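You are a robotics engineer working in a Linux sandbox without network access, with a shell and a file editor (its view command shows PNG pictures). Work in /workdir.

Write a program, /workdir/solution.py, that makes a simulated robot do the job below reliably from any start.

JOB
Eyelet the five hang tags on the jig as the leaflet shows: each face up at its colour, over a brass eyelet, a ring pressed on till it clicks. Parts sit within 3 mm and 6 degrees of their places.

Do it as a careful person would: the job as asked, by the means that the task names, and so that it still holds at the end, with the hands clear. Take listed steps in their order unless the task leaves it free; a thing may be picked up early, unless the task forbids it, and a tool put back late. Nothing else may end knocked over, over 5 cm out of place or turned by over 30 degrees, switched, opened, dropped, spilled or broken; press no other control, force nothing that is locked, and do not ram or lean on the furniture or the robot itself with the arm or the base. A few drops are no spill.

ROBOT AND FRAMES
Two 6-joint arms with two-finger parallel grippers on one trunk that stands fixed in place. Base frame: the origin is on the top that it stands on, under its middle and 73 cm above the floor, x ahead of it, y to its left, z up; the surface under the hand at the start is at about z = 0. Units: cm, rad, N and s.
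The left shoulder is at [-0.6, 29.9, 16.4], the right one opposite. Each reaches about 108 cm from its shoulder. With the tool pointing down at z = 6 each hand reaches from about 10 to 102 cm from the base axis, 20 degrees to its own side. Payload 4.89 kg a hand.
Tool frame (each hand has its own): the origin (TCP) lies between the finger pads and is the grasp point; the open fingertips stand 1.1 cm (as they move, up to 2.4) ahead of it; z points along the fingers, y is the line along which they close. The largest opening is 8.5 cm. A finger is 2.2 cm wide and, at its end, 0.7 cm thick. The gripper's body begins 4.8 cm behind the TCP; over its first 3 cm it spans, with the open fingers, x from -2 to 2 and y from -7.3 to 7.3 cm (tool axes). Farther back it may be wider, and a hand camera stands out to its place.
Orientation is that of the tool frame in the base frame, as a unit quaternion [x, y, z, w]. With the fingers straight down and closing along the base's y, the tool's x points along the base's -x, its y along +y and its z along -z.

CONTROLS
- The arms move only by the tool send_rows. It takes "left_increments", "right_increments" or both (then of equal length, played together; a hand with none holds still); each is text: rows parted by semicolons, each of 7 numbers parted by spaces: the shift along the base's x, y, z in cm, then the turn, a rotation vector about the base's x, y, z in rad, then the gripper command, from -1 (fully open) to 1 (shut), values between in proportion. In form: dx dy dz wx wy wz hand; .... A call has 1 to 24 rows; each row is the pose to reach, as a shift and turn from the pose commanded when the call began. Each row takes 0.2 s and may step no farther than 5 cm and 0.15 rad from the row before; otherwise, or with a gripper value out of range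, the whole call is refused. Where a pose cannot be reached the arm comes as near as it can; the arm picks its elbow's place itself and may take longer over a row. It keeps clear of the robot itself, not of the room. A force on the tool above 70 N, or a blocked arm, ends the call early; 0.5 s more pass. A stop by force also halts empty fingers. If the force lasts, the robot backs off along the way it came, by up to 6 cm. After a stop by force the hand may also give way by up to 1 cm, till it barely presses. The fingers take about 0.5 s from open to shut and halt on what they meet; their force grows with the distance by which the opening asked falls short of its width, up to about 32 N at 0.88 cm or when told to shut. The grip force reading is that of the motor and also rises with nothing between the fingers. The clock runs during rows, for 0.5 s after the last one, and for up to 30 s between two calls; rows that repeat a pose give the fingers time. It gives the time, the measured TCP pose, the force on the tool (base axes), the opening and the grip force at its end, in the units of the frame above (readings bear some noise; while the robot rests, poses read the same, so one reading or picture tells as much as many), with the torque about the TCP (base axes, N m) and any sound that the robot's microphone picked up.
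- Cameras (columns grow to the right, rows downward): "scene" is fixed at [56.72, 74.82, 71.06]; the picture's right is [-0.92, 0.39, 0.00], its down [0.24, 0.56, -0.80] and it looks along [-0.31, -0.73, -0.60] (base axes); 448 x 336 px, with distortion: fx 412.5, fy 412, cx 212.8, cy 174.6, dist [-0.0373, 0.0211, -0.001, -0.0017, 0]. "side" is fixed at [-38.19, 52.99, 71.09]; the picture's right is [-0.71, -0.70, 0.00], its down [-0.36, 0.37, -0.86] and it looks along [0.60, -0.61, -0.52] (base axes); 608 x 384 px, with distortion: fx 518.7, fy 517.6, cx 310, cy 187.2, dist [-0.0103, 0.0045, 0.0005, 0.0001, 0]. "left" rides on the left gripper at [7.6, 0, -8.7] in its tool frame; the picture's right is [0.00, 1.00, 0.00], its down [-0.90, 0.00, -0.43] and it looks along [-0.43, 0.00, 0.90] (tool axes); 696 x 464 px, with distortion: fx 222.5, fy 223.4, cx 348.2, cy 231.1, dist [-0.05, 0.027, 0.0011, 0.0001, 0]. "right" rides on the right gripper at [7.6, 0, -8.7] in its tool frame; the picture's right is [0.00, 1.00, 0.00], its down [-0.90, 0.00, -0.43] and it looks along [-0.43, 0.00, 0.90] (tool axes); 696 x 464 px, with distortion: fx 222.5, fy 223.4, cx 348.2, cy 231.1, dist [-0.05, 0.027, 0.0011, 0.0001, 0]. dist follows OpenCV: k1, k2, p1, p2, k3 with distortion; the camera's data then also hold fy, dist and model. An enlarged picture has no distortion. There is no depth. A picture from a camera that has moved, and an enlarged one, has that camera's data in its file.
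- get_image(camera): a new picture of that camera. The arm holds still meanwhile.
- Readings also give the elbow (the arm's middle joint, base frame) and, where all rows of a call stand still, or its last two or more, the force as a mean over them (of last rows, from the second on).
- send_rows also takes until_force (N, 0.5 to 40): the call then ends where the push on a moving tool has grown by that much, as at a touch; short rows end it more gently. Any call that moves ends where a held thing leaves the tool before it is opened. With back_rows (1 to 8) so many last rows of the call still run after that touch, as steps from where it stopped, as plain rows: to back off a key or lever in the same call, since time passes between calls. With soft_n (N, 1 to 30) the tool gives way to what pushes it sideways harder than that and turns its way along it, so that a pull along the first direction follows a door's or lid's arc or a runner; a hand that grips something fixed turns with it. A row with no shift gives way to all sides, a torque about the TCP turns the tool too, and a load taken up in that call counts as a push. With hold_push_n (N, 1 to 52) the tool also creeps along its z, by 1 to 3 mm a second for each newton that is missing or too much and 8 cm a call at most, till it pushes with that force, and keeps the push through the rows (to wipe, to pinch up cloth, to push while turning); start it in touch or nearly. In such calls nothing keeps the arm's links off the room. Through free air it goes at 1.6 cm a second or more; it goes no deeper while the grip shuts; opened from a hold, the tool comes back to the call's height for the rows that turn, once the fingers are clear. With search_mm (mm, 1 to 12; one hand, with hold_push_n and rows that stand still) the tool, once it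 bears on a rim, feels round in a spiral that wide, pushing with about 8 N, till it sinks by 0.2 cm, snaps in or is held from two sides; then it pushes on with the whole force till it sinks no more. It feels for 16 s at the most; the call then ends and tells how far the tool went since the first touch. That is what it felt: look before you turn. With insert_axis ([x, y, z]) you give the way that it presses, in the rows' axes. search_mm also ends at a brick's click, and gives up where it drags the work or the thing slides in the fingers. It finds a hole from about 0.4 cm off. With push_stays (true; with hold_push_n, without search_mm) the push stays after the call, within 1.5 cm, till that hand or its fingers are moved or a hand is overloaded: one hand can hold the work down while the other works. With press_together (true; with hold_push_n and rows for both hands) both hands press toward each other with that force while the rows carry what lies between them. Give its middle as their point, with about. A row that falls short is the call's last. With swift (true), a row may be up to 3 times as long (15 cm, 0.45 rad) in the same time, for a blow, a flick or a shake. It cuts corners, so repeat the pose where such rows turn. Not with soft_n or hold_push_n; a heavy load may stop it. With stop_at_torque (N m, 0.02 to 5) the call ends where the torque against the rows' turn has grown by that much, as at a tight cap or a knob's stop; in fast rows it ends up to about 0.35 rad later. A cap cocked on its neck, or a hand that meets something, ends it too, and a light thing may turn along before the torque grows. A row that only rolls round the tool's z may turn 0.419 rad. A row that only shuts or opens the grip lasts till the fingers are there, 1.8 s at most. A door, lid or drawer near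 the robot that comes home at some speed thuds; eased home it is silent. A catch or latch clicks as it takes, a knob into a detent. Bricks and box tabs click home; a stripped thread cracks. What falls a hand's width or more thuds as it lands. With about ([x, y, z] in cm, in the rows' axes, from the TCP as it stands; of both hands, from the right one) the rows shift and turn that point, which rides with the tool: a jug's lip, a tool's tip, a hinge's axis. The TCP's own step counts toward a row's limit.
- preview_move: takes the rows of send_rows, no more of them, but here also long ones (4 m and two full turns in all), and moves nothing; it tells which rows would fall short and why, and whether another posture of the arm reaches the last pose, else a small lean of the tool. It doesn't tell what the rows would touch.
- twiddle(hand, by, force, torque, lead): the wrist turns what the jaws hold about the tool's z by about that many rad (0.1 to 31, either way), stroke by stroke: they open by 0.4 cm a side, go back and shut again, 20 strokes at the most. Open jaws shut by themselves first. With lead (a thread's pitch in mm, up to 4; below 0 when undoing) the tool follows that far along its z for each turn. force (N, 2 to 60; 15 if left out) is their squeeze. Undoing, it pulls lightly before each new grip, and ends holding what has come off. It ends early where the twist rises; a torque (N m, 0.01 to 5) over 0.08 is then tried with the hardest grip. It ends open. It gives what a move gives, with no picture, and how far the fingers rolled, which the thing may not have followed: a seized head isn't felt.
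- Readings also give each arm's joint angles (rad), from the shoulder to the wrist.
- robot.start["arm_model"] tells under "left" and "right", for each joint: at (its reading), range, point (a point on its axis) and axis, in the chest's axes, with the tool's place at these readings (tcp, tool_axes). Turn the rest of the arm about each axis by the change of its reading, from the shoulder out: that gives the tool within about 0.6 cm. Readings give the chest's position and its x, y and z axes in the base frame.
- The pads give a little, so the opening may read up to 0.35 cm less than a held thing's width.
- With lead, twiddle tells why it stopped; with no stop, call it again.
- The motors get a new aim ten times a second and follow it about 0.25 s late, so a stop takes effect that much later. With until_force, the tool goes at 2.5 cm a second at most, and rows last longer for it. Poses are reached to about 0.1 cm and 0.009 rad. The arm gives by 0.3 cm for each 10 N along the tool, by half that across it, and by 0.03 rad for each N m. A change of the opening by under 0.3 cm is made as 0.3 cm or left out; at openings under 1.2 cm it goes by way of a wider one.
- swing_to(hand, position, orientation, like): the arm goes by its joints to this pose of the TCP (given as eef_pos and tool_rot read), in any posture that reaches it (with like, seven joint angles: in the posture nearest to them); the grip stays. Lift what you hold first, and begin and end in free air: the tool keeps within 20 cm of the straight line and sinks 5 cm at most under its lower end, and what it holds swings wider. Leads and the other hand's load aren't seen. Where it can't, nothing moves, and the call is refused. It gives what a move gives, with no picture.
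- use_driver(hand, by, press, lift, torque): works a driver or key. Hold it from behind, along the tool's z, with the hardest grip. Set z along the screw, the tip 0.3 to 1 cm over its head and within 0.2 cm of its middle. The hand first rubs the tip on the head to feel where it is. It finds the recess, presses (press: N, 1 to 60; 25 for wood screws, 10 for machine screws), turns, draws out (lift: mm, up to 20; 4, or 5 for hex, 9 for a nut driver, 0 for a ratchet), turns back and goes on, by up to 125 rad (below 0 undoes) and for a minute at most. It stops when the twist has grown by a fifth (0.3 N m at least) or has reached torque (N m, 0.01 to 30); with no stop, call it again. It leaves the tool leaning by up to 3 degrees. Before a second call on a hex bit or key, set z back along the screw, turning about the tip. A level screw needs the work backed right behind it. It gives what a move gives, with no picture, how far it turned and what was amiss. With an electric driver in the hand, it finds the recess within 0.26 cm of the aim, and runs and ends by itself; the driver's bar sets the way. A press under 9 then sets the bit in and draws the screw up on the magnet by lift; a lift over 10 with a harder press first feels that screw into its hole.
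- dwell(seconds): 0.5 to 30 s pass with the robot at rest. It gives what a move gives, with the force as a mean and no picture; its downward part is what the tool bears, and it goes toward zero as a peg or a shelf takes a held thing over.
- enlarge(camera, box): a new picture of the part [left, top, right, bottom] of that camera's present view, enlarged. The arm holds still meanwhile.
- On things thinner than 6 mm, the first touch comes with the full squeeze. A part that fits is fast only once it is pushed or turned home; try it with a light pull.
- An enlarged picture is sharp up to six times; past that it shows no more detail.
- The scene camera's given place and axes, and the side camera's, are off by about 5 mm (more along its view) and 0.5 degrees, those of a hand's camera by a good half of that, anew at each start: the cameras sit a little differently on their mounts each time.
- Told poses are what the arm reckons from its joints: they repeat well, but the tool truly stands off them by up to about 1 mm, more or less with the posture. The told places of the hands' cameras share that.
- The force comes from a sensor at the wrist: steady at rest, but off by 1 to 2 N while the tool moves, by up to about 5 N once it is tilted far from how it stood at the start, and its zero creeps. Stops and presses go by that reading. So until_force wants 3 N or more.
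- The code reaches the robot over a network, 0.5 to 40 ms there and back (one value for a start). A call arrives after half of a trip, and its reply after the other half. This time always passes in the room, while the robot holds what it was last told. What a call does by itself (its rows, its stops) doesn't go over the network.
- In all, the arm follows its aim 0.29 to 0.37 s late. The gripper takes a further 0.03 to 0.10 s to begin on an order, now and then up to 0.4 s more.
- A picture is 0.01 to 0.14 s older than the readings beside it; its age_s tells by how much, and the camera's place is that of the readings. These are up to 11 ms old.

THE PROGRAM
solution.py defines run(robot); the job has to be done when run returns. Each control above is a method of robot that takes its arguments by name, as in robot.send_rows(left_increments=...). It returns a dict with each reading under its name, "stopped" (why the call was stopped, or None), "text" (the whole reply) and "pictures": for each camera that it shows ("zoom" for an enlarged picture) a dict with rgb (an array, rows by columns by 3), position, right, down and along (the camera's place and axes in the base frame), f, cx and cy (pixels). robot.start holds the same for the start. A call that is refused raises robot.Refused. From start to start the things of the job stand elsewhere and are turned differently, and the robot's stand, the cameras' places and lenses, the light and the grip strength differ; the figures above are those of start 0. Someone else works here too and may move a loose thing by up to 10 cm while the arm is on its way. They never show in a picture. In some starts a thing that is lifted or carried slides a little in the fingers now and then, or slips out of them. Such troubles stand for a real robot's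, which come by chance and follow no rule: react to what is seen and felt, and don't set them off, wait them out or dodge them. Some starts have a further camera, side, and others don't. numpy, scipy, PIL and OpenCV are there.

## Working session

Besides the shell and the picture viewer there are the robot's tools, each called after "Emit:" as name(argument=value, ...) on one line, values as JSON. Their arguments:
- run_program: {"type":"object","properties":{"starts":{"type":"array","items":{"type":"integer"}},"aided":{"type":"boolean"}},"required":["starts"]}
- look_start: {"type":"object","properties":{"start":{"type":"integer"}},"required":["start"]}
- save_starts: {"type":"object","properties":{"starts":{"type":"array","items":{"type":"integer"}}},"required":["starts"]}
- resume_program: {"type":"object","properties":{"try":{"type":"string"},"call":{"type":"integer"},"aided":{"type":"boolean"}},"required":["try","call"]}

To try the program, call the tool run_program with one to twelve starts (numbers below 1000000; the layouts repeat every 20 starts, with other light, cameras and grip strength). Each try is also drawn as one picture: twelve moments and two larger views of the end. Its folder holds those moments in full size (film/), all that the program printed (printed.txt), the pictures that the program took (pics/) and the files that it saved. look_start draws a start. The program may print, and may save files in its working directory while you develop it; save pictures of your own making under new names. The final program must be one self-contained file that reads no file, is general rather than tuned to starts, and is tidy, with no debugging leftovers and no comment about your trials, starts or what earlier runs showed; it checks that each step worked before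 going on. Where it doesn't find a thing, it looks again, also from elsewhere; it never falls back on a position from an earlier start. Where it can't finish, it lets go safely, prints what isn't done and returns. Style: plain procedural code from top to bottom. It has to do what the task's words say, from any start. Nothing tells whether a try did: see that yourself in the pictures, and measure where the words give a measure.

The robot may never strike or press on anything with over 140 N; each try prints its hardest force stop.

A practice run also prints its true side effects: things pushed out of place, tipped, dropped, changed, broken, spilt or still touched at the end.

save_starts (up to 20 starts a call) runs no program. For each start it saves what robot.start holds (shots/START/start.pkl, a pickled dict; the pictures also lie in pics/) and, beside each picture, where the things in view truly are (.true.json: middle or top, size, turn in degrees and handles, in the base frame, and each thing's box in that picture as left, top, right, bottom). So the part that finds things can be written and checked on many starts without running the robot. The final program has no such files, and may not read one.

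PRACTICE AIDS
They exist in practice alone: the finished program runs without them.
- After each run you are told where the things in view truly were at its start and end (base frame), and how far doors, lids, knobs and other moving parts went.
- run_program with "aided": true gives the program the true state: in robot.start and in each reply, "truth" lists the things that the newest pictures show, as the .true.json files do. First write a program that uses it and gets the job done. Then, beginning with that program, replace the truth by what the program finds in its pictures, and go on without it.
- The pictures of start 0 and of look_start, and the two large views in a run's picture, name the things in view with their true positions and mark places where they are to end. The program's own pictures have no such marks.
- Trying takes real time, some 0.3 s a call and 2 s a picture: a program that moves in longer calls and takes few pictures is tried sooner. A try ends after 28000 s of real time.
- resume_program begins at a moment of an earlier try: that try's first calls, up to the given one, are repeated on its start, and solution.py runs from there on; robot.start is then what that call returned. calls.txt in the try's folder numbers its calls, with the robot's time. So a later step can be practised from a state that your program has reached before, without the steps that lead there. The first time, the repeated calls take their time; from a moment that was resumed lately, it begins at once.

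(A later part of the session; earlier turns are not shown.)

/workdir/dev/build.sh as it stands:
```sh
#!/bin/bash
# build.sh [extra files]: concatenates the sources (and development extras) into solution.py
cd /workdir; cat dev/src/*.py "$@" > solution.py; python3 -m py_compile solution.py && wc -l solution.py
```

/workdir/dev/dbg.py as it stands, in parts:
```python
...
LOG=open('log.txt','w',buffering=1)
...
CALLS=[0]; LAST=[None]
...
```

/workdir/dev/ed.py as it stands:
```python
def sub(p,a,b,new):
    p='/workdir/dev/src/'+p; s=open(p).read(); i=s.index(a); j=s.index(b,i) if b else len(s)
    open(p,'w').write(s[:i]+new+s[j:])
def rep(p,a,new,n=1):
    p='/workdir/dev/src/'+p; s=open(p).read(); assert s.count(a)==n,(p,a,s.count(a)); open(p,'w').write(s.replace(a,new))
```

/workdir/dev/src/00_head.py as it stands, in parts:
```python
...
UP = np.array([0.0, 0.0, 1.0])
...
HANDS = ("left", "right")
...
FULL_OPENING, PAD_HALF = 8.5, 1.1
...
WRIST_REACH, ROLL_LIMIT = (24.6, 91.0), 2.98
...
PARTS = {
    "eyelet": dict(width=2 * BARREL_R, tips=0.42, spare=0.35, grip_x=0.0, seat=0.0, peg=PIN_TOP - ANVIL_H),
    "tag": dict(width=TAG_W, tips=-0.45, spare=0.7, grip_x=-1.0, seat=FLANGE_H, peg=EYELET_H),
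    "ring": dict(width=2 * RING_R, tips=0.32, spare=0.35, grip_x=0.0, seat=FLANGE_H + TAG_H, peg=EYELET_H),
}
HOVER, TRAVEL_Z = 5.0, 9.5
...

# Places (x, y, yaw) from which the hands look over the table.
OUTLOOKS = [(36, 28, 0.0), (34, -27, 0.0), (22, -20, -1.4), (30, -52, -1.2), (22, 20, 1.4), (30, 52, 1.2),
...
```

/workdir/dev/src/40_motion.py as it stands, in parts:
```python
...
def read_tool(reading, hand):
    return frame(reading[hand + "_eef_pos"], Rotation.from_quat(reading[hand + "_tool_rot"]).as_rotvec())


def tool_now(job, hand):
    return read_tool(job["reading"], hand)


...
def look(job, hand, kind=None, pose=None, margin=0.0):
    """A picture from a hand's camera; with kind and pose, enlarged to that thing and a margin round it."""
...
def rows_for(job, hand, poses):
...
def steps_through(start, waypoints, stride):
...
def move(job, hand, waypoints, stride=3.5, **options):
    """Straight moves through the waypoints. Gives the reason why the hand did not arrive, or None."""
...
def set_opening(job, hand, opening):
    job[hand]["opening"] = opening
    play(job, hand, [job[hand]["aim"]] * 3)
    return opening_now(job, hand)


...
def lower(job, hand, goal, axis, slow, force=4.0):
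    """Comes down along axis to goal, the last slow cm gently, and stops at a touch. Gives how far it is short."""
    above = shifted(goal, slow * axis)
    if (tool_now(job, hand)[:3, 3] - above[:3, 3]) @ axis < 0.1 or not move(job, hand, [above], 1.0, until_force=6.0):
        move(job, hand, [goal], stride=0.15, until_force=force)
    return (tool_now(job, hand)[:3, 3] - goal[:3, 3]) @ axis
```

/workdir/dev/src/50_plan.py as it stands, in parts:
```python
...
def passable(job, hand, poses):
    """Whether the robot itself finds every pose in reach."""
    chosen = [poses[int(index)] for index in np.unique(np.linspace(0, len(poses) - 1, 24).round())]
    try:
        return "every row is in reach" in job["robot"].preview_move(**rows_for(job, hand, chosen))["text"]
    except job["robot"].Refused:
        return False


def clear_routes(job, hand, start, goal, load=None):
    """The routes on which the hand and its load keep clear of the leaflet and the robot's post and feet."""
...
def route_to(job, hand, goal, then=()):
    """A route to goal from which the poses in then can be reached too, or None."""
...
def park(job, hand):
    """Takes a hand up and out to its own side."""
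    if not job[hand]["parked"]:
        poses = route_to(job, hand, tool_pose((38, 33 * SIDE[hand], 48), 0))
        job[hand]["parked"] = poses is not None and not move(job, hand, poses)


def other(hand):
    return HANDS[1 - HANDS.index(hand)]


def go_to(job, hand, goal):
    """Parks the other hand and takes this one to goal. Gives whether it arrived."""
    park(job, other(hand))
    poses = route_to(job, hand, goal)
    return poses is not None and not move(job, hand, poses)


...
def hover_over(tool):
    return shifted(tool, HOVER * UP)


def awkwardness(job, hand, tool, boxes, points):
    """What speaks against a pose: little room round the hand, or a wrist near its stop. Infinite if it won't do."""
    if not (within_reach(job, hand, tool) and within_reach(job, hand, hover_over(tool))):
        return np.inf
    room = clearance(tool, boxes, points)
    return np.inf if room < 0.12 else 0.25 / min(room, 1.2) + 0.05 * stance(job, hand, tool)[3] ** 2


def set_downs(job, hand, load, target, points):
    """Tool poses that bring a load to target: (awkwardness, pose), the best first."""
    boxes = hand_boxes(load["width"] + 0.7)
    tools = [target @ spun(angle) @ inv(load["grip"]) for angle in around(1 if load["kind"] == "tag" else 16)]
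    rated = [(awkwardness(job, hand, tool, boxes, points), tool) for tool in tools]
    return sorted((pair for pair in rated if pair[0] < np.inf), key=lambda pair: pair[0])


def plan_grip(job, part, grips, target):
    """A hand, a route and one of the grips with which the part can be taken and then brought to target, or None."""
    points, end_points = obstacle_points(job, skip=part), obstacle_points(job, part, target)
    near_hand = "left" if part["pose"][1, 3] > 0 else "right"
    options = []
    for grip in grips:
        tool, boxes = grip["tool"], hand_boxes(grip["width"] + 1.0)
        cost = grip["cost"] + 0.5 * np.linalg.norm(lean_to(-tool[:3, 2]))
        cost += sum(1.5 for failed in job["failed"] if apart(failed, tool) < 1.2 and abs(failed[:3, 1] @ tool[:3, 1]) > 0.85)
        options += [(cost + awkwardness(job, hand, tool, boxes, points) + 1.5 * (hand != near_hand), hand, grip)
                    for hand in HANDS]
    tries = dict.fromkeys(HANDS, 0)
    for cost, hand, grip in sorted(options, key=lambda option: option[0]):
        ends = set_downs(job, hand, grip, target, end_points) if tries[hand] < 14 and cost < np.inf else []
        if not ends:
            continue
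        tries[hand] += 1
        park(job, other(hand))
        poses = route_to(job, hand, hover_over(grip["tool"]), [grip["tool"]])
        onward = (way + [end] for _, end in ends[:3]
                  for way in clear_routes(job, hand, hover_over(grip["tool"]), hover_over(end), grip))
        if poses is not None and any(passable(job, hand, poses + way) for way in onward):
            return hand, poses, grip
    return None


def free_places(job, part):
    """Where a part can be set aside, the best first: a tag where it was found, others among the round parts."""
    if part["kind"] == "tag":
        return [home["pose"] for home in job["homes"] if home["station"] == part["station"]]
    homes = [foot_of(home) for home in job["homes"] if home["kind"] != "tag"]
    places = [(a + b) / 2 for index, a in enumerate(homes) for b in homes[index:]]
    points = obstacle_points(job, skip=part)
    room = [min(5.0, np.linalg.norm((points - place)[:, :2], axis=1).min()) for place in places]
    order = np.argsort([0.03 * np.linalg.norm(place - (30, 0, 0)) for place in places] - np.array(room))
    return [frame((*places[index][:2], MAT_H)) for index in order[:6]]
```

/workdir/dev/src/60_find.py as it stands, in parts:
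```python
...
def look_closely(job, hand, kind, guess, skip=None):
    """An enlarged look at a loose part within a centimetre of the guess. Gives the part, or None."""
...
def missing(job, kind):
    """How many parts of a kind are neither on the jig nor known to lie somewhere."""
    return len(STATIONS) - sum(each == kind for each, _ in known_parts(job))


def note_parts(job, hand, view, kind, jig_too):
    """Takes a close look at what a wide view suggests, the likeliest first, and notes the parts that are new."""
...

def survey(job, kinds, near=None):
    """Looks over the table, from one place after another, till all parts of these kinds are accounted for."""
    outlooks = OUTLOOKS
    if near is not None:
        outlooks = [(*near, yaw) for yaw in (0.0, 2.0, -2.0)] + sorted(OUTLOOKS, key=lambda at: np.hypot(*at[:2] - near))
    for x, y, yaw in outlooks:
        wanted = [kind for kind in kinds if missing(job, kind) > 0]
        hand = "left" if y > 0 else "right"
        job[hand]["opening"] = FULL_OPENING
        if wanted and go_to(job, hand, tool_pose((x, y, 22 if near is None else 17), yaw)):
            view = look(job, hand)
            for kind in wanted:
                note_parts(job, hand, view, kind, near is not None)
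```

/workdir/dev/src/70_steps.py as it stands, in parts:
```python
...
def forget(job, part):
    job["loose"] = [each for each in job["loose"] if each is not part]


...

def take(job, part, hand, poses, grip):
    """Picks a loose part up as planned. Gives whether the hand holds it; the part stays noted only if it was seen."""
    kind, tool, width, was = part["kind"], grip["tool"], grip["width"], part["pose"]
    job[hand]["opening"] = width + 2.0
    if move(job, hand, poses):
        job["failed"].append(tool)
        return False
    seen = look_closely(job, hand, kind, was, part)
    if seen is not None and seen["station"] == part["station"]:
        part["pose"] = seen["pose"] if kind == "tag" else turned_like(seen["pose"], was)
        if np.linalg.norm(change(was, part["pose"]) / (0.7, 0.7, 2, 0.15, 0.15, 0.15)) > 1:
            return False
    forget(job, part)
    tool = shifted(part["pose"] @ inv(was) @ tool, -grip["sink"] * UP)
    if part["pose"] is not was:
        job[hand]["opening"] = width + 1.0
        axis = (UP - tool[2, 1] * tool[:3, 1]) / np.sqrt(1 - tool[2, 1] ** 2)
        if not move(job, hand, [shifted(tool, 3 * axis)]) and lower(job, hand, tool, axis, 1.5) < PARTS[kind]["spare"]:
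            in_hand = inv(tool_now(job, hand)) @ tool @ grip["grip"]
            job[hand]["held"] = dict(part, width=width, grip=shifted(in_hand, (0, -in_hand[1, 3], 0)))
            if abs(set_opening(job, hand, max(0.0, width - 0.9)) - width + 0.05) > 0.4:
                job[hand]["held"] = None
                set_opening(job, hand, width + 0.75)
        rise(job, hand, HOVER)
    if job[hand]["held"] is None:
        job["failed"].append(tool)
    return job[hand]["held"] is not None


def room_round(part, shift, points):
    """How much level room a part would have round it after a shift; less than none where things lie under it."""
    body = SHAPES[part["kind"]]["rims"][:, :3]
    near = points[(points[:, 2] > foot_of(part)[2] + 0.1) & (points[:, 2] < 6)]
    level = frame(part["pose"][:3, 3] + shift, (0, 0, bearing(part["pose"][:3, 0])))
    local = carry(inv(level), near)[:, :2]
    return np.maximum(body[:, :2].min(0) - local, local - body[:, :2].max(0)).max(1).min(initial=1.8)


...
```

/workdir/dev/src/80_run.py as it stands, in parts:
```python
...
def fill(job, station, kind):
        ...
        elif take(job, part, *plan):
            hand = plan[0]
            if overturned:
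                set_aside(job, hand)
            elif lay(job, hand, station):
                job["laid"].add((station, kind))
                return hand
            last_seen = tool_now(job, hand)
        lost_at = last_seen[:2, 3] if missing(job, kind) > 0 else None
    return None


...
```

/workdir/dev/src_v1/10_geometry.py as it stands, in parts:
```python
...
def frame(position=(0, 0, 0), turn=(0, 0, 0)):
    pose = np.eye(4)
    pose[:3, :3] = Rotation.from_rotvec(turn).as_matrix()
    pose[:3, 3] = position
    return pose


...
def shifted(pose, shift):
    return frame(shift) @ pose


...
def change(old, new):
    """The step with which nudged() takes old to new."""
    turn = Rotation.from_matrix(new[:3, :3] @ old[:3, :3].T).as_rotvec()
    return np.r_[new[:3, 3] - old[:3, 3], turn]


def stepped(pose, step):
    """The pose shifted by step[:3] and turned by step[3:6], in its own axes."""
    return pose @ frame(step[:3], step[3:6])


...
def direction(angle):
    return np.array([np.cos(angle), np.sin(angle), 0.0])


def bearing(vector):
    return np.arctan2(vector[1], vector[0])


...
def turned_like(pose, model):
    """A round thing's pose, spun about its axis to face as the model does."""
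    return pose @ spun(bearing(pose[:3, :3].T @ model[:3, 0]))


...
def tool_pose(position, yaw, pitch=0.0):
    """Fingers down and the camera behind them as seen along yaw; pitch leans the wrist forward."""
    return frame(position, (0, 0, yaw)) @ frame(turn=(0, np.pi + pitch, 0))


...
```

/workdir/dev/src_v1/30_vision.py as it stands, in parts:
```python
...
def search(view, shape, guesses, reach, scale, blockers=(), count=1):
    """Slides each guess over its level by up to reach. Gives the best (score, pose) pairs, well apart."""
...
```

View /workdir/runs/018_start113/film.png

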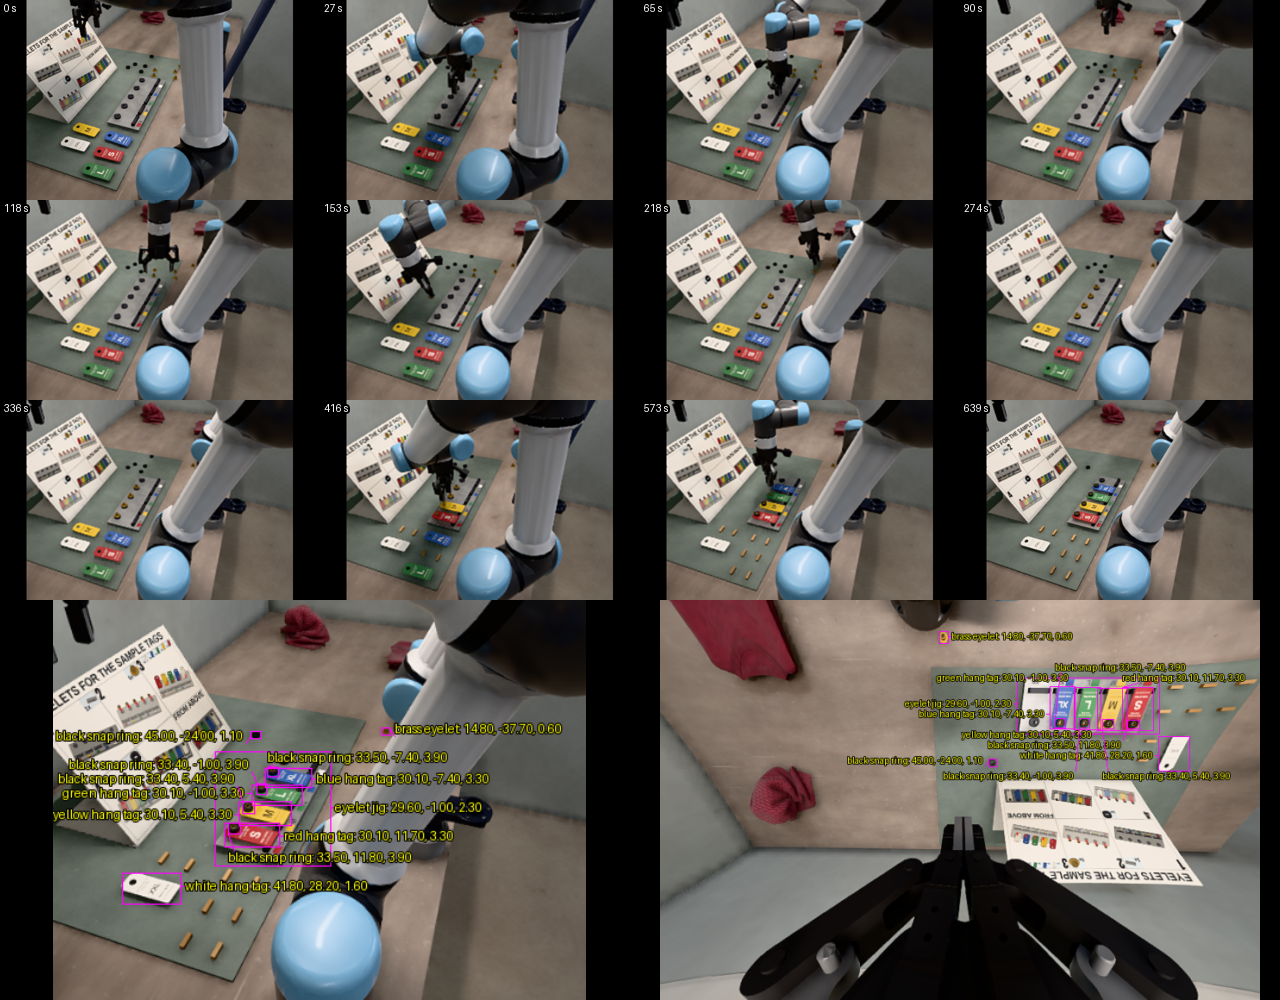

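```bash
cd /workdir; sed -n '/^> fill 0 eyelet/,/^> fill 1 eyelet/p' runs/018_start113/log.txt | grep -v "preview no" | grep -v ^colour| cut -c1-190 | head -32; echo ....; sed -n '/^> fill 4 eyelet/,/^> fill 0 tag/p' runs/018_start113/log.txt | grep -v "preview no" | cut -c1-200 | head -12; echo ==114;  sed -n '/^> fill 4 eyelet/,/^> fill 0 tag/p' runs/018_start114/log.txt | grep -v "preview no" | grep -A9 "^> take" | cut -c1-290
```

```text
> fill 0 eyelet
> take <[ 20.72 -33.93   0.74] [ 0.003 -0.608  0.001]> right
   c80 t95.4 r n10 [ 20.1  -33.44   8.73] err [-0.    0.01 -0.02] F [-0.3, 0.0, 1.3] w 3.23 0.0   
eyelet v029 0.369 <[ 19.38 -33.23   1.23] [-0.002  1.141  0.001]>
< take False c81
> survey [eyelet] [ 20.72  -33.929]
   c83 t99.7 r n17 [ 22. -20.  17.] err [ 0.03 -0.02 -0.02] F [-0.1, -0.1, 0.0] w 8.51 0.2   
suspects v030 eyelet [[1.040 [ 31.389 -26.119   0.621]] [1.040 [ 30.251 -21.534   0.621]] [0.960 [ 21.4   -28.146   0.621]] [0.810 [ 20.05  -23.027   0.621]] [0.26 [-10.236 -40.052   0.621]]
   c86 t103.6 r n15 [ 34. -27.  17.] err [ 0.03  0.01 -0.01] F [-0.1, -0.2, -0.7] w 8.51 0.0   
suspects v031 eyelet [[1.200 [ 21.465 -28.12    0.621]] [1.190 [ 31.417 -26.236   0.621]] [1.130 [ 30.316 -21.651   0.621]] [0.860 [ 20.152 -23.25    0.621]]]
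   c89 t107.6 r n15 [ 30. -52.  17.] err [-0.01  0.    0.  ] F [-0.4, 0.5, -0.2] w 8.51 0.1   
suspects v032 eyelet [[0.22 [ 10.718 -47.689   0.621]] [0.19 [ 14.952 -42.749   0.621]] [0.11 [ 10.326 -75.555   0.621]]]
   c92 t111.5 r n15 [ 48. -40.  17.] err [-0.03  0.03  0.01] F [-0.2, -0.6, 0.0] w 8.51 0.0   
suspects v033 eyelet [[0.29 [ 58.535 -81.011   0.621]] [0.19 [ 52.771 -81.73    0.621]]]
   c95 t116.0 r n18 [29.97 -7.35 17.  ] err [ 0.04 -0.02 -0.  ] F [-0.1, -0.6, -0.2] w 8.51 0.0   
   c96 t117.9 r n6 [22. -3. 17.] err [ 0.01 -0.02 -0.02] F [0.2, 0.3, 0.1] w 8.51 0.0   
suspects v034 eyelet [[0.590 [24.197  6.123  2.121]] [0.37 [45.006 20.634  0.621]]]
eyelet v035 0.387 <[24.26  6.28  3.19] [ 2.15  -0.005 -0.008]>
   c100 t122.5 r n18 [ 41.15 -31.59  17.  ] err [-0.05  0.   -0.04] F [0.0, -0.2, -0.3] w 8.51 0.2   
   c101 t126.8 r n18 [ 29.36 -61.73  17.  ] err [ 0.04 -0.01  0.06] F [0.1, 0.3, 0.1] w 8.51 0.1   
   c102 t128.9 r n7 [ 22. -66.  17.] err [-0.02  0.04 -0.04] F [0.6, 0.0, 0.0] w 8.51 0.1   
suspects v036 eyelet [[0.570 [ 15.108 -38.175   0.621]] [0.36 [ 22.752 -76.353   0.621]] [0.34 [ 17.241 -73.86    0.621]] [0.19 [ 14.541 -46.141   0.621]] [0.19 [ 47.098 -85.951   0.621]] [0
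eyelet v037 0.816 <[ 14.96 -37.78   0.16] [-0. -0.  0.]>
< survey None c104
> take <[ 14.96 -37.78   0.16] [-0. -0.  0.]> right
   c131 t135.0 r n18 [ 25.35 -37.59  12.34] err [ 0.02  0.04 -0.01] F [-0.4, -1.2, -0.8] w 3.15 0.0   
   c132 t137.7 r n11 [ 16.16 -37.28   7.97] err [ 0.06 -0.06  1.17] F [-0.2, -1.2, 0.9] w 3.15 0.1  right hand out of reach, approached as far as the arm can {'right hand out of reach, appro
< take False c132
> take <[ 20.23 -23.27   0.57] [-0.001 -0.375 -0.   ]> right
   c135 t140.9 r n12 [ 19.27 -23.08   8.5 ] err [-0.04  0.08  0.06] F [-0.4, 0.6, 0.9] w 3.15 0.0   
eyelet v038 0.765 <[ 20.22 -23.37   0.4 ] [ 0.    -0.357  0.   ]>
   c137 t142.1 r n2 [ 18.81 -22.64   6.27] err [-0.11  0.   -0.03] F [-0.1, 0.3, 0.7] w 2.17 0.1   
....
> fill 4 eyelet
   c250 t245.2 r n18 [ 38. -33.  48.] err [-0.05  0.02  0.02] F [0.1, -0.2, 0.1] w 1.98 0.1   
> take <[ 14.96 -37.78   0.16] [-0. -0.  0.]> left
   c326 t252.7 l n18 [ 30.21 -11.15  21.5 ] err [-0.01 -0.04  0.  ] F [1.8, -0.5, -1.4] w 3.19 0.0   
   c327 t255.5 l n12 [ 16.47 -37.16   7.76] err [0.02 0.04 1.12] F [1.8, -1.9, -1.9] w 3.19 0.0  left hand out of reach, approached as far as the arm can {'left hand out of reach, approached as far as
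< take False c327
   c329 t259.9 l n18 [36.45  7.79 30.92] err [-0.05  0.01 -0.03] F [1.3, -1.0, -0.5] w 3.19 0.0   
   c330 t263.0 l n12 [38. 33. 48.] err [ 0.   -0.04  0.01] F [0.2, -0.5, 0.1] w 3.19 0.1   
> slide_clear <[ 14.96 -37.78   0.16] [-0. -0.  0.]>
< slide_clear None c554
> slide_clear <[ 14.96 -37.78   0.16] [-0. -0.  0.]>
< slide_clear None c778
==114
> take <[ 15.12 -34.27   0.77] [ 0.013 -0.325  0.003]> right
   c219 t216.4 r n18 [ 15.71 -33.68   8.72] err [-0.01  0.07  0.02] F [-1.0, 0.1, -0.9] w 3.16 0.1   {'head pan, tilt': [-0.087, 1.143]}
eyelet v053 0.783 <[ 14.9  -34.55   0.39] [ 0.002 -0.329  0.   ]>
colour  eyelet [117.825  81.954   7.07 ] 92.82008
   c221 t217.4 r n2 [ 15.35 -33.59   6.31] err [0.18 0.   1.33] F [-0.2, 0.3, -0.1] w 2.17 0.1  right hand out of reach, approached as far as the arm can {'right hand out of reach, approached as far as the arm can': "row 1 (row 1: the arm would meet the robot's body; short by 1.4 cm and 0.
   c222 t219.1 r n5 [ 15.53 -33.59  12.64] err [-0.04  0.02  0.06] F [0.3, 0.9, -1.4] w 2.17 0.1   {'head pan, tilt': [-0.087, 1.143]}
< take False c222
> survey [eyelet] [ 15.115 -34.268]
   c224 t224.0 r n19 [ 22. -20.  17.] err [ 0.   -0.08  0.01] F [0.8, -0.5, -0.3] w 8.53 0.0   {'head pan, tilt': [-0.087, 1.143]}
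suspects v054 eyelet [[0.32 [-10.755 -40.209   0.663]] [0.18 [ 15.362 -28.039   0.663]]]
--
> take <[ 15.08 -34.34   0.72] [ 0.012 -0.323  0.003]> right
   c318 t315.8 r n21 [ 14.84 -32.87   8.39] err [0.41 0.29 2.42] F [-0.8, 0.2, -1.4] w 3.16 0.0  stopped in row 21 (right hand): the arm was blocked (arm near the robot's body); the comma {'head pan, tilt': [-0.087, 1.143], 'stops so far': 1}
< take False c318
   c345 t321.1 r n20 [ 38. -33.  48.] err [0.03 0.03 0.04] F [-0.5, -0.4, -0.7] w 3.16 0.0   {'head pan, tilt': [-0.087, 1.143], 'stops so far': 1}
> take <[ 15.08 -34.34   0.72] [ 0.012 -0.323  0.003]> right
   c351 t325.4 r n18 [ 15.68 -33.75   8.66] err [-0.03  0.05  0.02] F [-0.6, 0.2, -0.4] w 3.16 0.0   {'head pan, tilt': [-0.087, 1.143], 'stops so far': 1}
eyelet v080 0.767 <[ 14.91 -34.58   0.39] [ 0.003 -0.33   0.001]>
colour  eyelet [109.744  76.081   5.87 ] 87.04227
   c353 t327.1 r n2 [ 15.36 -33.62   6.31] err [ 0.21 -0.09  1.65] F [-0.4, 0.3, 0.0] w 2.17 0.0  right hand out of reach, approached as far as the arm can {'right hand out of reach, approached as far as the arm can': "row 1 (row 1: the arm would meet the robot's body; short by 1.6 cm and 
   c354 t328.8 r n5 [ 15.57 -33.71  12.96] err [-0.03  0.02  0.02] F [-1.0, -0.2, -1.7] w 2.17 0.0   {'head pan, tilt': [-0.087, 1.143], 'stops so far': 1}
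< take False c354
> survey [eyelet] [ 15.077 -34.34 ]
   c356 t334.3 r n19 [ 22. -20.  17.] err [ 0.06 -0.01  0.03] F [0.1, -0.3, 0.0] w 8.53 0.1   {'head pan, tilt': [-0.087, 1.143], 'stops so far': 1}
suspects v081 eyelet [[0.32 [-10.833 -40.552   0.663]] [0.16 [ 15.246 -27.028   0.663]]]
```

```bash
cd /workdir; cat > dev/exp5.py <<'EOF'

import re
def run(robot):
    hand='right'
    job=dict(robot=robot,reading=robot.start,clicks=0)
    job[hand]=dict(aim=read_tool(robot.start,hand),opening=2.2,held=None,parked=False,foot=np.array([6.,-42,0]))
    move(job,hand,[tool_pose((30,-32,12),0.4)])
    foot=job[hand]['foot']; first=[True]
    def dmin(b,rel,pitch,z,opening=2.2,roll=0.0):
        job[hand]['opening']=opening
        def at(d,zz): return frame(foot+d*direction(b)+zz*UP)@tool_pose((0,0,0),b+rel,pitch)@frame(turn=(roll,0,0))@inv(frame((0,0,2.45)))
        ds=np.linspace(17,6.5,22)
        poses=[at(22,8),at(19,z)]+[at(d,z) for d in ds]
        t=robot.preview_move(**rows_for(job,hand,poses))['text']
        if first[0]: print(t[:1500]); first[0]=False
        m=re.search(r'row (\d+): ([^;]*);',t)
        if not m: return ' all '
        k=int(m.group(1))-3
        return ('%4.1f'%ds[k-1] if k>0 else ' -- ')+{'b':'b','o':'o'}.get(m.group(2).split()[-1][0],'s')
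    for b in (0.45,1.2):
        for z in (0.5,5.5):
            print('bearing',b,'z',z,'  pitch 0.45 0.6 0.75 0.9 1.05 1.2 1.35')
            for rel in (-1.2,-0.8,-0.4,0,0.4,0.8,1.2):
                print('  rel %5.1f'%rel,*[dmin(b,rel,p,z) for p in (0.45,0.6,0.75,0.9,1.05,1.2,1.35)])
    for o in (0.0,1.6,3.2,5.0,8.5):
        print('opening',o,*[dmin(0.45,0,p,0.5,o) for p in (0.45,0.6,0.75,0.9,1.05,1.2,1.35)])
EOF
bash dev/build.sh dev/dbg.py dev/exp5.py
```

```text
1640 solution.py
```

Emit:
resume_program(try="018_start113", call=80)

```text
start 113: the program ran to its end; ended at 103 s after 232 calls; force stops 0; side effects: none; picture: runs/019_start113/film.png
truly, at the start (base frame, cm): eyelet jig middle [29.6, -1.0, 2.3], turned -90.0 degrees; brass eyelet middle [20.0, -23.3, 1.0], turned 133.0 degrees; red hang tag middle [28.8, 28.2, 1.6], turned -87.0 degrees; brass eyelet middle [21.5, -28.2, 1.2], turned -116.0 degrees; yellow hang tag middle [41.8, 21.0, 1.6], turned -92.0 degrees; brass eyelet middle [20.4, -34.0, 1.1], turned 59.0 degrees; green hang tag middle [28.8, 35.4, 1.6], turned -88.0 degrees; brass eyelet middle [30.4, -21.6, 1.2], turned 105.0 degrees; blue hang tag middle [28.8, 21.0, 1.6], turned -93.0 degrees; brass eyelet middle [31.5, -26.2, 1.2], turned -94.0 degrees; white hang tag middle [41.8, 28.2, 1.6], turned -89.0 degrees; black snap ring middle [37.3, -22.5, 1.1], turned -90.0 degrees; black snap ring middle [37.3, -28.0, 1.1], turned -90.0 degrees; black snap ring middle [37.5, -38.3, 1.1], turned -150.0 degrees; black snap ring middle [45.0, -24.0, 1.1], turned -124.0 degrees; black snap ring middle [42.8, -28.0, 1.1], turned -90.0 degrees
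truly, at the end (base frame, cm): eyelet jig middle [29.6, -1.0, 2.3], turned -90.0 degrees; brass eyelet middle [20.0, -23.3, 1.0], turned 133.0 degrees; red hang tag middle [28.8, 28.2, 1.6], turned -87.0 degrees; brass eyelet middle [21.5, -28.2, 1.2], turned -116.0 degrees; yellow hang tag middle [41.8, 21.0, 1.6], turned -92.0 degrees; brass eyelet middle [14.8, -37.7, 0.6], turned 64.0 degrees; green hang tag middle [28.8, 35.4, 1.6], turned -88.0 degrees; brass eyelet middle [30.4, -21.6, 1.2], turned 105.0 degrees; blue hang tag middle [28.8, 21.0, 1.6], turned -93.0 degrees; brass eyelet middle [31.5, -26.2, 1.2], turned -94.0 degrees; white hang tag middle [41.8, 28.2, 1.6], turned -89.0 degrees; black snap ring middle [37.3, -22.5, 1.1], turned -90.0 degrees; black snap ring middle [37.3, -28.0, 1.1], turned -90.0 degrees; black snap ring middle [37.5, -38.3, 1.1], turned -150.0 degrees; black snap ring middle [45.0, -24.0, 1.1], turned -124.0 degrees; black snap ring middle [42.8, -28.0, 1.1], turned -90.0 degrees
bearing 0.45 z 0.5   pitch 0.45 0.6 0.75 0.9 1.05 1.2 1.35
right hand would fall short: row 2, 3, 4, 5, 6, 7, 8, 9, 10, 11, 12, 13, 14, 15, 16, 17, 18, 19, 20, 21, 22, 23, 24 (row 2: the arm would meet the robot's body; short by 2.9 cm and 0.0 rad; no clear posture reaches the last pose from here)
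  rel  -1.2  -- b  -- b 17.0b 14.5b 11.5b 11.5b  8.0b
  rel  -0.8  -- b 15.5b 13.0b 10.0b  9.5b  9.0b  all 
  rel  -0.4 15.0b 11.5b  9.0b  8.5b  7.5b  7.0b  all 
  rel   0.0 12.0b  9.5b  8.5b  8.0b  7.0b  all   all 
  rel   0.4 12.5b 10.0b  9.5b  9.0b  8.0b  7.0b  all 
  rel   0.8 15.0b 11.5b 10.5b 10.0b  9.5b  9.0b  all 
  rel   1.2  -- b 16.5b 12.5b 12.0b 12.0b 11.5b  8.0b
bearing 0.45 z 5.5   pitch 0.45 0.6 0.75 0.9 1.05 1.2 1.35
  rel  -1.2  -- b  -- b 16.0b 14.0b 11.5b 11.0b 11.0b
  rel  -0.8 17.0b 15.0b 12.0b 10.5b 10.5b 10.5b 10.5b
  rel  -0.4 14.0b 10.5b 10.5b 10.5b 10.0b 10.0b 10.0b
  rel   0.0 12.5b 10.5b 10.5b 10.5b 10.0b 10.0b 10.0b
  rel   0.4 12.0b 11.0b 11.0b 11.0b 10.5b 10.5b 10.5b
  rel   0.8 12.0b 11.5b 11.5b 11.0b 11.0b 11.0b 11.0b
  rel   1.2 14.0b 11.5b 11.5b 11.5b 11.5b 11.5b 11.5b
bearing 1.2 z 0.5   pitch 0.45 0.6 0.75 0.9 1.05 1.2 1.35
  rel  -1.2  -- b  -- b 17.0b 14.5b 11.5b 11.0b  7.5b
  rel  -0.8  -- b 15.5b 13.0b 10.0b  9.5b  8.5b  all 
  rel  -0.4 15.0b 11.5b 10.0b  9.0b  8.5b  7.5b  all 
  rel   0.0 12.0b  9.5b  9.0b  8.5b  7.5b  all   all 
  rel   0.4 12.5b 10.0b  8.5b  8.0b  7.0b  all   all 
  rel   0.8 15.0b 11.5b 10.0b  9.5b  -- b  -- b  -- b
  rel   1.2  -- b 16.5b 12.5b 12.0b  -- b  -- b  -- b
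bearing 1.2 z 5.5   pitch 0.45 0.6 0.75 0.9 1.05 1.2 1.35
  rel  -1.2  -- b  -- b 16.0b 14.0b 12.5b 12.0b 12.0b
  rel  -0.8 17.0b 15.0b 12.0b 12.0b 11.5b 11.5b 11.5b
  rel  -0.4 14.0b 11.5b 11.5b 11.5b 11.5b 11.0b 11.0b
  rel   0.0 12.5b 11.0b 11.0b 11.0b 10.5b 10.5b 10.5b
  rel   0.4 12.0b 11.0b 11.0b 10.5b 10.5b 10.5b 10.0b
  rel   0.8 12.0b 11.5b 11.5b 11.5b  -- b  -- b  -- b
  rel   1.2 14.0b 12.0b 12.0b 12.0b  -- b  -- b  -- b
opening 0.0 12.0b  9.5b  8.5b  8.0b  7.0b  all   all 
opening 1.6 12.0b  9.5b  8.5b  8.0b  7.0b  all   all 
opening 3.2 12.0b  9.5b  8.5b  8.0b  7.0b  all   all 
opening 5.0 12.0b  9.5b  8.5b  8.0b  7.0b  all   all 
opening 8.5 12.0b  9.5b  8.5b  8.0b  7.0b  all   all
```

```bash
cd /workdir; cat > /tmp/e.py <<'EOF'
exec(open('/workdir/dev/ed.py').read())
rep('50_plan.py','''    chosen = [poses[int(index)] for index in np.unique(np.linspace(0, len(poses) - 1, 24).round())]
''','''    chosen = poses if len(poses) <= 24 else [poses[int(at)] for at in np.linspace(0, len(poses) - 5, 20)] + poses[-4:]
''')
rep('50_plan.py','''def awkwardness(''','''def drawn_back(tool):
    """The hover before a grip: a leaning hand also stands back, as it has to beside the robot's foot."""
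    return shifted(hover_over(tool), -HOVER * tool[:3, 2] * (1, 1, 0))


def awkwardness(''')
sub('50_plan.py','''    tries = dict.fromkeys(HANDS, 0)''','''def free_places''','''    tries = dict.fromkeys(HANDS, 0)
    for cost, hand, grip in sorted(options, key=lambda option: option[0]):
        ends = set_downs(job, hand, grip, target, end_points) if tries[hand] < 30 and cost < np.inf else []
        if not ends:
            continue
        tries[hand] += 1
        park(job, other(hand))
        # The last look may move the grip a little, so it must be in reach somewhat nearer to the arm's foot too.
        hover = drawn_back(grip["tool"])
        nearer = shifted(grip["tool"], 0.5 * direction(bearing(job[hand]["foot"] - hover[:3, 3])))
        poses = route_to(job, hand, hover, [stepped(nearer, (0, 0, -back, 0, 0, 0)) for back in (3.0, 1.5, 0.0)])
        onward = (way + [end] for _, end in ends[:3] for way in clear_routes(job, hand, hover, hover_over(end), grip))
        if poses is not None and any(passable(job, hand, poses + way) for way in onward):
            return hand, poses, grip
    return None


''')
sub('70_steps.py','def take(','def room_round','''def close_on(job, hand, part, grip, tool):
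    """Comes down to the tool pose along the fingers, grips, and lifts. Gives whether the hand holds the part."""
    arm, width, axis = job[hand], grip["width"], -tool[:3, 2]
    arm["opening"] = width + 1.0
    if not move(job, hand, [shifted(tool, 3 * axis)]):
        forget(job, part)
        if lower(job, hand, tool, axis, 1.5) < PARTS[part["kind"]]["spare"]:
            in_hand = inv(tool_now(job, hand)) @ tool @ grip["grip"]
            arm["held"] = dict(part, width=width, grip=shifted(in_hand, (0, -in_hand[1, 3], 0)))
            if abs(set_opening(job, hand, max(0.0, width - 0.9)) - width + 0.05) > 0.4:
                arm["held"] = None
                set_opening(job, hand, width + 0.75)
    move(job, hand, [drawn_back(tool)], stride=1.5)
    return arm["held"] is not None


def take(job, part, hand, poses, grip):
    """Picks a loose part up as planned. Gives whether it did; a part that was touched or not seen is forgotten."""
    kind, was = part["kind"], part["pose"]
    job[hand]["opening"] = grip["width"] + 2.0
    if not move(job, hand, poses):
        seen = look_closely(job, hand, kind, was, part)
        if seen is None or seen["station"] != part["station"]:
            forget(job, part)
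        else:
            part["pose"] = seen["pose"] if kind == "tag" else turned_like(seen["pose"], was)
            if np.linalg.norm(change(was, part["pose"]) / (0.7, 0.7, 2, 0.15, 0.15, 0.15)) > 1:
                return False
            if close_on(job, hand, part, grip, shifted(part["pose"] @ inv(was) @ grip["tool"], -grip["sink"] * UP)):
                return True
    job["failed"].append(grip["tool"])
    return False


''')
sub('60_find.py','def survey(',None,'''def outlooks_round(job, place):
    """Places (x, y, height, yaw) from which to look for a thing that was lost at place, the nearest first."""
    foot = job["left" if place[1] > 0 else "right"]["foot"]
    outward = bearing(place - foot)
    x, y, _ = foot + max(WRIST_REACH[0] + 2, np.hypot(*(place - foot)[:2])) * direction(outward)
    return ([(x, y, 17, outward + turn) for turn in (1.8, -1.2, 0.3)]
            + sorted(OUTLOOKS, key=lambda at: np.hypot(*at[:2] - place[:2])))


def survey(job, kinds, lost_at=None):
    """Looks over the table, from one place after another, till all parts of these kinds are accounted for."""
    for x, y, height, yaw in OUTLOOKS if lost_at is None else outlooks_round(job, lost_at):
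        wanted = [kind for kind in kinds if missing(job, kind) > 0]
        hand = "left" if y > 0 else "right"
        job[hand]["opening"] = FULL_OPENING
        if wanted and go_to(job, hand, tool_pose((x, y, height), yaw)):
            view = look(job, hand)
            for kind in wanted:
                note_parts(job, hand, view, kind, lost_at is not None)
''')
sub('00_head.py','# Places (x, y, yaw)',None,'''# Places (x, y, height, yaw) from which the hands look over the table.
OUTLOOKS = [(36, 28, 22, 0.0), (34, -27, 22, 0.0), (22, -20, 22, -1.4), (32, -38, 22, -1.2), (30, -52, 22, -1.2),
            (22, 20, 22, 1.4), (30, 52, 22, 1.2), (34, -3, 22, 0.0), (22, -3, 22, 2.0), (48, -40, 22, 0.0),
            (48, 40, 22, 0.0), (22, -66, 22, -2.4), (22, 66, 22, 2.4)]
''')
rep('80_run.py','last_seen[:2, 3]','last_seen[:3, 3]')
EOF
python3 /tmp/e.py; bash dev/build.sh dev/dbg.py
```

```text
1633 solution.py
```

Emit:
run_program(starts=[113,114])

```text
start 113: the program ran to its end; ended at 591 s after 456 calls; force stops 0; side effects: none; picture: runs/020_start113/film.png
truly, at the start (base frame, cm): eyelet jig middle [29.6, -1.0, 2.3], turned -90.0 degrees; brass eyelet middle [20.0, -23.3, 1.0], turned 133.0 degrees; red hang tag middle [28.8, 28.2, 1.6], turned -87.0 degrees; brass eyelet middle [21.5, -28.2, 1.2], turned -116.0 degrees; yellow hang tag middle [41.8, 21.0, 1.6], turned -92.0 degrees; brass eyelet middle [20.4, -34.0, 1.1], turned 59.0 degrees; green hang tag middle [28.8, 35.4, 1.6], turned -88.0 degrees; brass eyelet middle [30.4, -21.6, 1.2], turned 105.0 degrees; blue hang tag middle [28.8, 21.0, 1.6], turned -93.0 degrees; brass eyelet middle [31.5, -26.2, 1.2], turned -94.0 degrees; white hang tag middle [41.8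, 28.2, 1.6], turned -89.0 degrees; black snap ring middle [37.3, -22.5, 1.1], turned -90.0 degrees; black snap ring middle [37.3, -28.0, 1.1], turned -90.0 degrees; black snap ring middle [37.5, -38.3, 1.1], turned -150.0 degrees; black snap ring middle [45.0, -24.0, 1.1], turned -124.0 degrees; black snap ring middle [42.8, -28.0, 1.1], turned -90.0 degrees
truly, at the end (base frame, cm): eyelet jig middle [29.6, -1.0, 2.3], turned -90.0 degrees; brass eyelet middle [33.3, 5.3, 3.6], turned 134.0 degrees; red hang tag middle [29.9, 11.8, 3.3], turned -90.0 degrees; brass eyelet middle [33.4, -13.8, 3.6], turned -91.0 degrees; yellow hang tag middle [30.0, 5.3, 3.3], turned -91.0 degrees; brass eyelet middle [33.3, 11.8, 3.6], turned -47.0 degrees; green hang tag middle [30.0, -1.0, 3.3], turned -90.0 degrees; brass eyelet middle [33.3, -7.4, 3.6], turned 157.0 degrees; blue hang tag middle [30.0, -7.4, 3.3], turned -90.0 degrees; brass eyelet middle [33.4, -1.1, 3.6], turned -51.0 degrees; white hang tag middle [30.0, -13.8, 3.3], turned -90.0 degrees; black snap ring middle [33.3, 5.3, 3.9], turned -46.0 degrees; black snap ring middle [33.3, 11.8, 3.9], turned -45.0 degrees; black snap ring middle [33.4, -1.1, 3.9], turned -83.0 degrees; black snap ring middle [33.4, -13.8, 3.9], turned -102.0 degrees; black snap ring middle [33.3, -7.4, 3.9], turned -67.0 degrees

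start 114: the program ran to its end; ended at 570 s after 462 calls; force stops 0; side effects: none; picture: runs/020_start114/film.png
truly, at the start (base frame, cm): eyelet jig middle [24.6, -1.0, 2.3], turned -90.0 degrees; brass eyelet middle [12.6, -24.1, 0.6], turned 160.0 degrees; red hang tag middle [23.8, 28.2, 1.6], turned -87.0 degrees; brass eyelet middle [20.8, -28.0, 1.2], turned -90.0 degrees; yellow hang tag middle [36.8, 21.0, 1.6], turned -92.0 degrees; brass eyelet middle [14.8, -34.5, 0.9], turned 166.0 degrees; green hang tag middle [23.8, 35.4, 1.6], turned -88.0 degrees; brass eyelet middle [26.3, -22.5, 1.2], turned -90.0 degrees; blue hang tag middle [23.8, 21.0, 1.6], turned -93.0 degrees; brass eyelet middle [25.4, -30.8, 1.2], turned 13.0 degrees; white hang tag middle [36.8, 28.2, 1.6], turned -89.0 degrees; black snap ring middle [32.8, -21.2, 1.1], turned -160.0 degrees; black snap ring middle [32.3, -28.0, 1.1], turned -90.0 degrees; black snap ring middle [33.0, -36.3, 1.1], turned -29.0 degrees; black snap ring middle [34.8, -12.0, 1.1], turned -156.0 degrees; black snap ring middle [37.8, -28.0, 1.1], turned -90.0 degrees
truly, at the end (base frame, cm): eyelet jig middle [24.6, -1.0, 2.3], turned -90.0 degrees; brass eyelet middle [28.4, 5.5, 3.6], turned 159.0 degrees; red hang tag middle [25.0, 11.8, 3.3], turned -90.0 degrees; brass eyelet middle [28.4, -1.0, 3.6], turned -68.0 degrees; yellow hang tag middle [25.0, 5.5, 3.3], turned -90.0 degrees; brass eyelet middle [28.4, 11.8, 3.6], turned 162.0 degrees; green hang tag middle [25.0, -1.1, 3.3], turned -90.0 degrees; brass eyelet middle [28.4, -7.3, 3.6], turned -67.0 degrees; blue hang tag middle [25.1, -7.4, 3.3], turned -89.0 degrees; brass eyelet middle [28.4,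 -13.8, 3.6], turned 36.0 degrees; white hang tag middle [25.0, -13.8, 3.3], turned -90.0 degrees; black snap ring middle [28.4, -1.0, 3.9], turned -137.0 degrees; black snap ring middle [28.4, -7.3, 3.9], turned -45.0 degrees; black snap ring middle [28.4, 11.8, 3.9], turned 47.0 degrees; black snap ring middle [28.4, -13.8, 3.9], turned -156.0 degrees; black snap ring middle [28.4, 5.5, 3.9], turned -44.0 degrees
```

```bash
cd /workdir; for r in 018_start108 018_start111 018_start115 018_start117 018_start119 020_start113 020_start114; do echo == $r; python3 dev/story.py $r | grep -E "F@|SLIP" | cut -c1-520; done; grep -B8 -A1 "left the tool" runs/018_start108/log.txt runs/018_start117/log.txt | grep -E "  c[0-9]" | cut -c23-150
```

```text
== 018_start108
0 eyelet: v030=.83(14.9 -32.3 0.49 t0.32) take:F@c90 [look v031] v032=.89(7.9 -25.6 0.04 t0.00) v033=.85(7.8 -25.7 0.09 t0.00) take:T@c108 SLIP@c110 lay:F@c110 [look v034] v035=.76(14.7 -12.8 -0.23 t0.00) v036=.77(14.6 -12.8 0.00 t0.00) take:T@c123 lay:T@c134 
== 018_start111
0 eyelet: v030=.65(15.3 -31.6 1.32 t2.22) take:F@c85 [look v031] v032=.71(15.8 -31.5 0.78 t0.54) v033=.77(14.4 -22.1 -0.06 t0.00) take:T@c99 lay:T@c110 
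== 018_start115
4 eyelet: v052=.17 take:F@c199 [look v053] v054=.76(18.2 -33.3 0.40 t0.00) v055=.83(18.1 -33.2 0.81 t0.00) take:T@c216 lay:T@c227 
== 018_start117
0 ring: v081=.76(35.4 -33.5 0.57 t0.00) take:T@c304 SLIP@c306 lay:F@c306 [look v082] v083=.81(36.3 -32.4 0.71 t0.00) v084=.76(36.3 -32.4 0.57 t0.00) take:T@c319 lay:T@c330 press:T@c343 
4 ring: v111=.77(46.4 -23.7 0.58 t0.00) SLIP@c455 take:T@c455 lay:F@c455 [look v112] v113=.84(46.4 -23.8 0.66 t0.00) v114=.78(46.4 -23.8 0.61 t0.00) take:T@c468 SLIP@c470 lay:F@c470 [look v115] v116=.79(44.1 -19.8 0.59 t0.00) v117=.79(44.1 -19.8 0.60 t0.00) take:T@c483 lay:T@c494 press:T@c507
== 018_start119
0 eyelet: v033=.80(16.9 -24.3 0.69 t0.00) take:F@c93 [look v034] v035=.82(19.7 -25.7 0.45 t0.00) v036=.81(19.7 -25.6 0.56 t0.00) take:T@c106 lay:T@c117 
== 020_start113
== 020_start114
txt-   c104 t128.7 r n2 [  8.   -25.36   6.19] err [-0.03  0.02 -0.02] F [0.7, -0.6, 2.0] w 2.21 0.1   
txt-   c105 t130.2 r n3 [  8.   -25.36   4.69] err [-0.02  0.04  0.01] F [0.9, -1.1, 2.1] w 2.21 0.1 {'until_force': 6.0}  
txt-   c106 t133.3 r n12 [  8.   -25.36   3.19] err [0.02 0.03 0.01] F [0.2, -0.4, 2.1] w 2.21 0.1 {'until_force': 4.0}  
txt-   c107 t134.8 r n3 [  8.01 -25.35   3.2 ] err [0.01 0.02 0.01] F [0.9, -0.3, 2.5] w 1.12 33.2   
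txt-   c108 t136.5 r n5 [  8.01 -25.34   8.2 ] err [-0.02  0.    0.02] F [0.7, -0.7, 0.8] w 1.12 33.3   
txt:   c110 t138.6 r n16 [32.6   8.17 11.  ] err [-14.64 -15.99  -0.78] F [0.9, -1.0, 1.4] w 0.2 0.1  stopped in row 8 (right ha
txt-   c300 t379.2 r n2 [ 35.44 -33.55   6.32] err [-0.03 -0.01 -0.03] F [0.1, 0.3, 0.8] w 3.16 0.1   
txt-   c301 t380.6 r n3 [ 35.44 -33.55   4.82] err [ 0.   -0.01 -0.02] F [0.2, -0.1, 1.0] w 3.16 0.0 {'until_force': 6.0}  
txt-   c302 t383.5 r n11 [ 35.44 -33.55   3.32] err [0.   0.01 0.04] F [-0.1, -0.6, 0.9] w 3.16 0.1 {'until_force': 4.0}  
txt-   c303 t385.0 r n3 [ 35.44 -33.54   3.33] err [0.   0.   0.03] F [0.0, -0.2, 1.0] w 2.2 31.6   
txt-   c304 t386.6 r n5 [ 35.44 -33.54   8.34] err [0.03 0.   0.03] F [-0.2, 0.6, 0.0] w 2.2 31.5   
txt:   c306 t388.1 r n19 [41.01 11.37 11.2 ] err [ -1.46 -38.84  -1.43] F [-0.4, 0.5, 0.5] w 1.24 0.0  stopped in row 4 (right h
txt-   c449 t561.6 r n14 [ 46.45 -23.68   8.26] err [-0.04 -0.02  0.05] F [0.1, 0.2, 0.8] w 4.2 0.0   
txt-   c451 t562.7 r n2 [ 46.44 -23.73   6.33] err [-0.02  0.03 -0.01] F [0.1, 0.1, 0.7] w 3.2 0.1   
txt-   c452 t564.2 r n3 [ 46.44 -23.73   4.83] err [-0.02 -0.06  0.02] F [-0.5, 0.2, 1.6] w 3.2 0.1 {'until_force': 6.0}  
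txt-   c453 t567.3 r n12 [ 46.44 -23.73   3.33] err [-0.01 -0.   -0.02] F [-0.3, 0.1, 1.1] w 3.2 0.0 {'until_force': 4.0}  
txt-   c454 t568.7 r n3 [ 46.44 -23.73   3.32] err [-0.01 -0.   -0.01] F [-0.5, 0.4, 1.0] w 2.16 30.8   
txt:   c455 t570.0 r n5 [ 46.44 -23.73   8.32] err [-0.01 -0.   -0.02] F [-0.3, 0.5, 0.6] w 1.2 0.1  stopped in row 5 (right han
txt-   c464 t574.6 r n2 [ 46.42 -23.75   6.36] err [0.02 0.03 0.01] F [-0.2, 0.1, 0.8] w 3.16 0.0   
txt-   c465 t576.1 r n3 [ 46.42 -23.75   4.86] err [ 0.04 -0.02  0.02] F [0.0, 0.3, 1.1] w 3.16 0.0 {'until_force': 6.0}  
txt-   c466 t579.1 r n12 [ 46.42 -23.75   3.36] err [-0.01 -0.03 -0.01] F [-0.1, 0.5, 0.8] w 3.16 0.0 {'until_force': 4.0}  
txt-   c467 t581.3 r n3 [ 46.42 -23.76   3.36] err [-0.01 -0.03  0.  ] F [-0.4, 0.6, 1.1] w 2.12 37.3   
txt-   c468 t582.9 r n5 [ 46.41 -23.77   8.36] err [-0.02 -0.03 -0.06] F [-0.5, 0.0, 0.3] w 2.12 37.5   
txt:   c470 t584.5 r n16 [18.97 -1.53 10.89] err [ 21.66 -13.67  -1.02] F [0.2, -0.1, 0.3] w 1.24 0.0  stopped in row 5 (right h
```

```bash
cd /workdir; cat > dev/drop.py <<'EOF'


# ---- practice only: drops parts on purpose
import random
DROP=dict(held=None,left=None,count={})
DROP_P=dict(eyelet=0.3,tag=1,ring=0.3)
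_fill=fill
def fill(job,station,kind):
    DROP['key']=(station,kind); return _fill(job,station,kind)
_move=move
def move(job,hand,waypoints,stride=3.5,**o):
    held=job[hand]['held']
    if held is not None and held is not DROP['held']:
        if 'rng' not in DROP: DROP['rng']=random.Random(int(1e4*job['jig'][0,3]))
        n=DROP['count'].get(DROP['key'],0); DROP['count'][DROP['key']]=n+1
        DROP['held']=held
        DROP['left']=DROP['rng'].randint(1,15) if DROP['rng'].random()<DROP_P[held['kind']]*(1,0.2,0)[min(n,2)] else None
    if held is None or DROP['left'] is None or o: return _move(job,hand,waypoints,stride,**o)
    poses=steps_through(job[hand]['aim'],waypoints,stride); k=DROP['left']
    if k>=len(poses):
        DROP['left']=k-len(poses); return _move(job,hand,waypoints,stride,**o)
    DROP['left']=None
    poses=(poses+[poses[-1]]*3)[:k+3]
    name=hand+'_increments'; rows=rows_for(job,hand,poses)[name].split(';')
    g=float(np.clip(1-2*(held['width']+0.8)/FULL_OPENING,-1,1))
    rows=[r if i<k else ' '.join(r.split()[:6]+['%.3f'%g]) for i,r in enumerate(rows)]
    r=job['reading']=job['robot'].send_rows(**{name:';'.join(rows)})
    job[hand]['aim']=tool_now(job,hand)
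    print('   c%d t%.1f DROPPED row %d'%(CALLS[0],r['t'],k),np.round(poses[min(k,len(poses)-1)][:3,3],1),r.get('heard'),'left the tool',file=LOG)
    set_opening(job,hand,job[hand]['opening'])
    return 'dropped'
EOF
bash dev/build.sh dev/dbg.py dev/drop.py
```

```text
1664 solution.py
```

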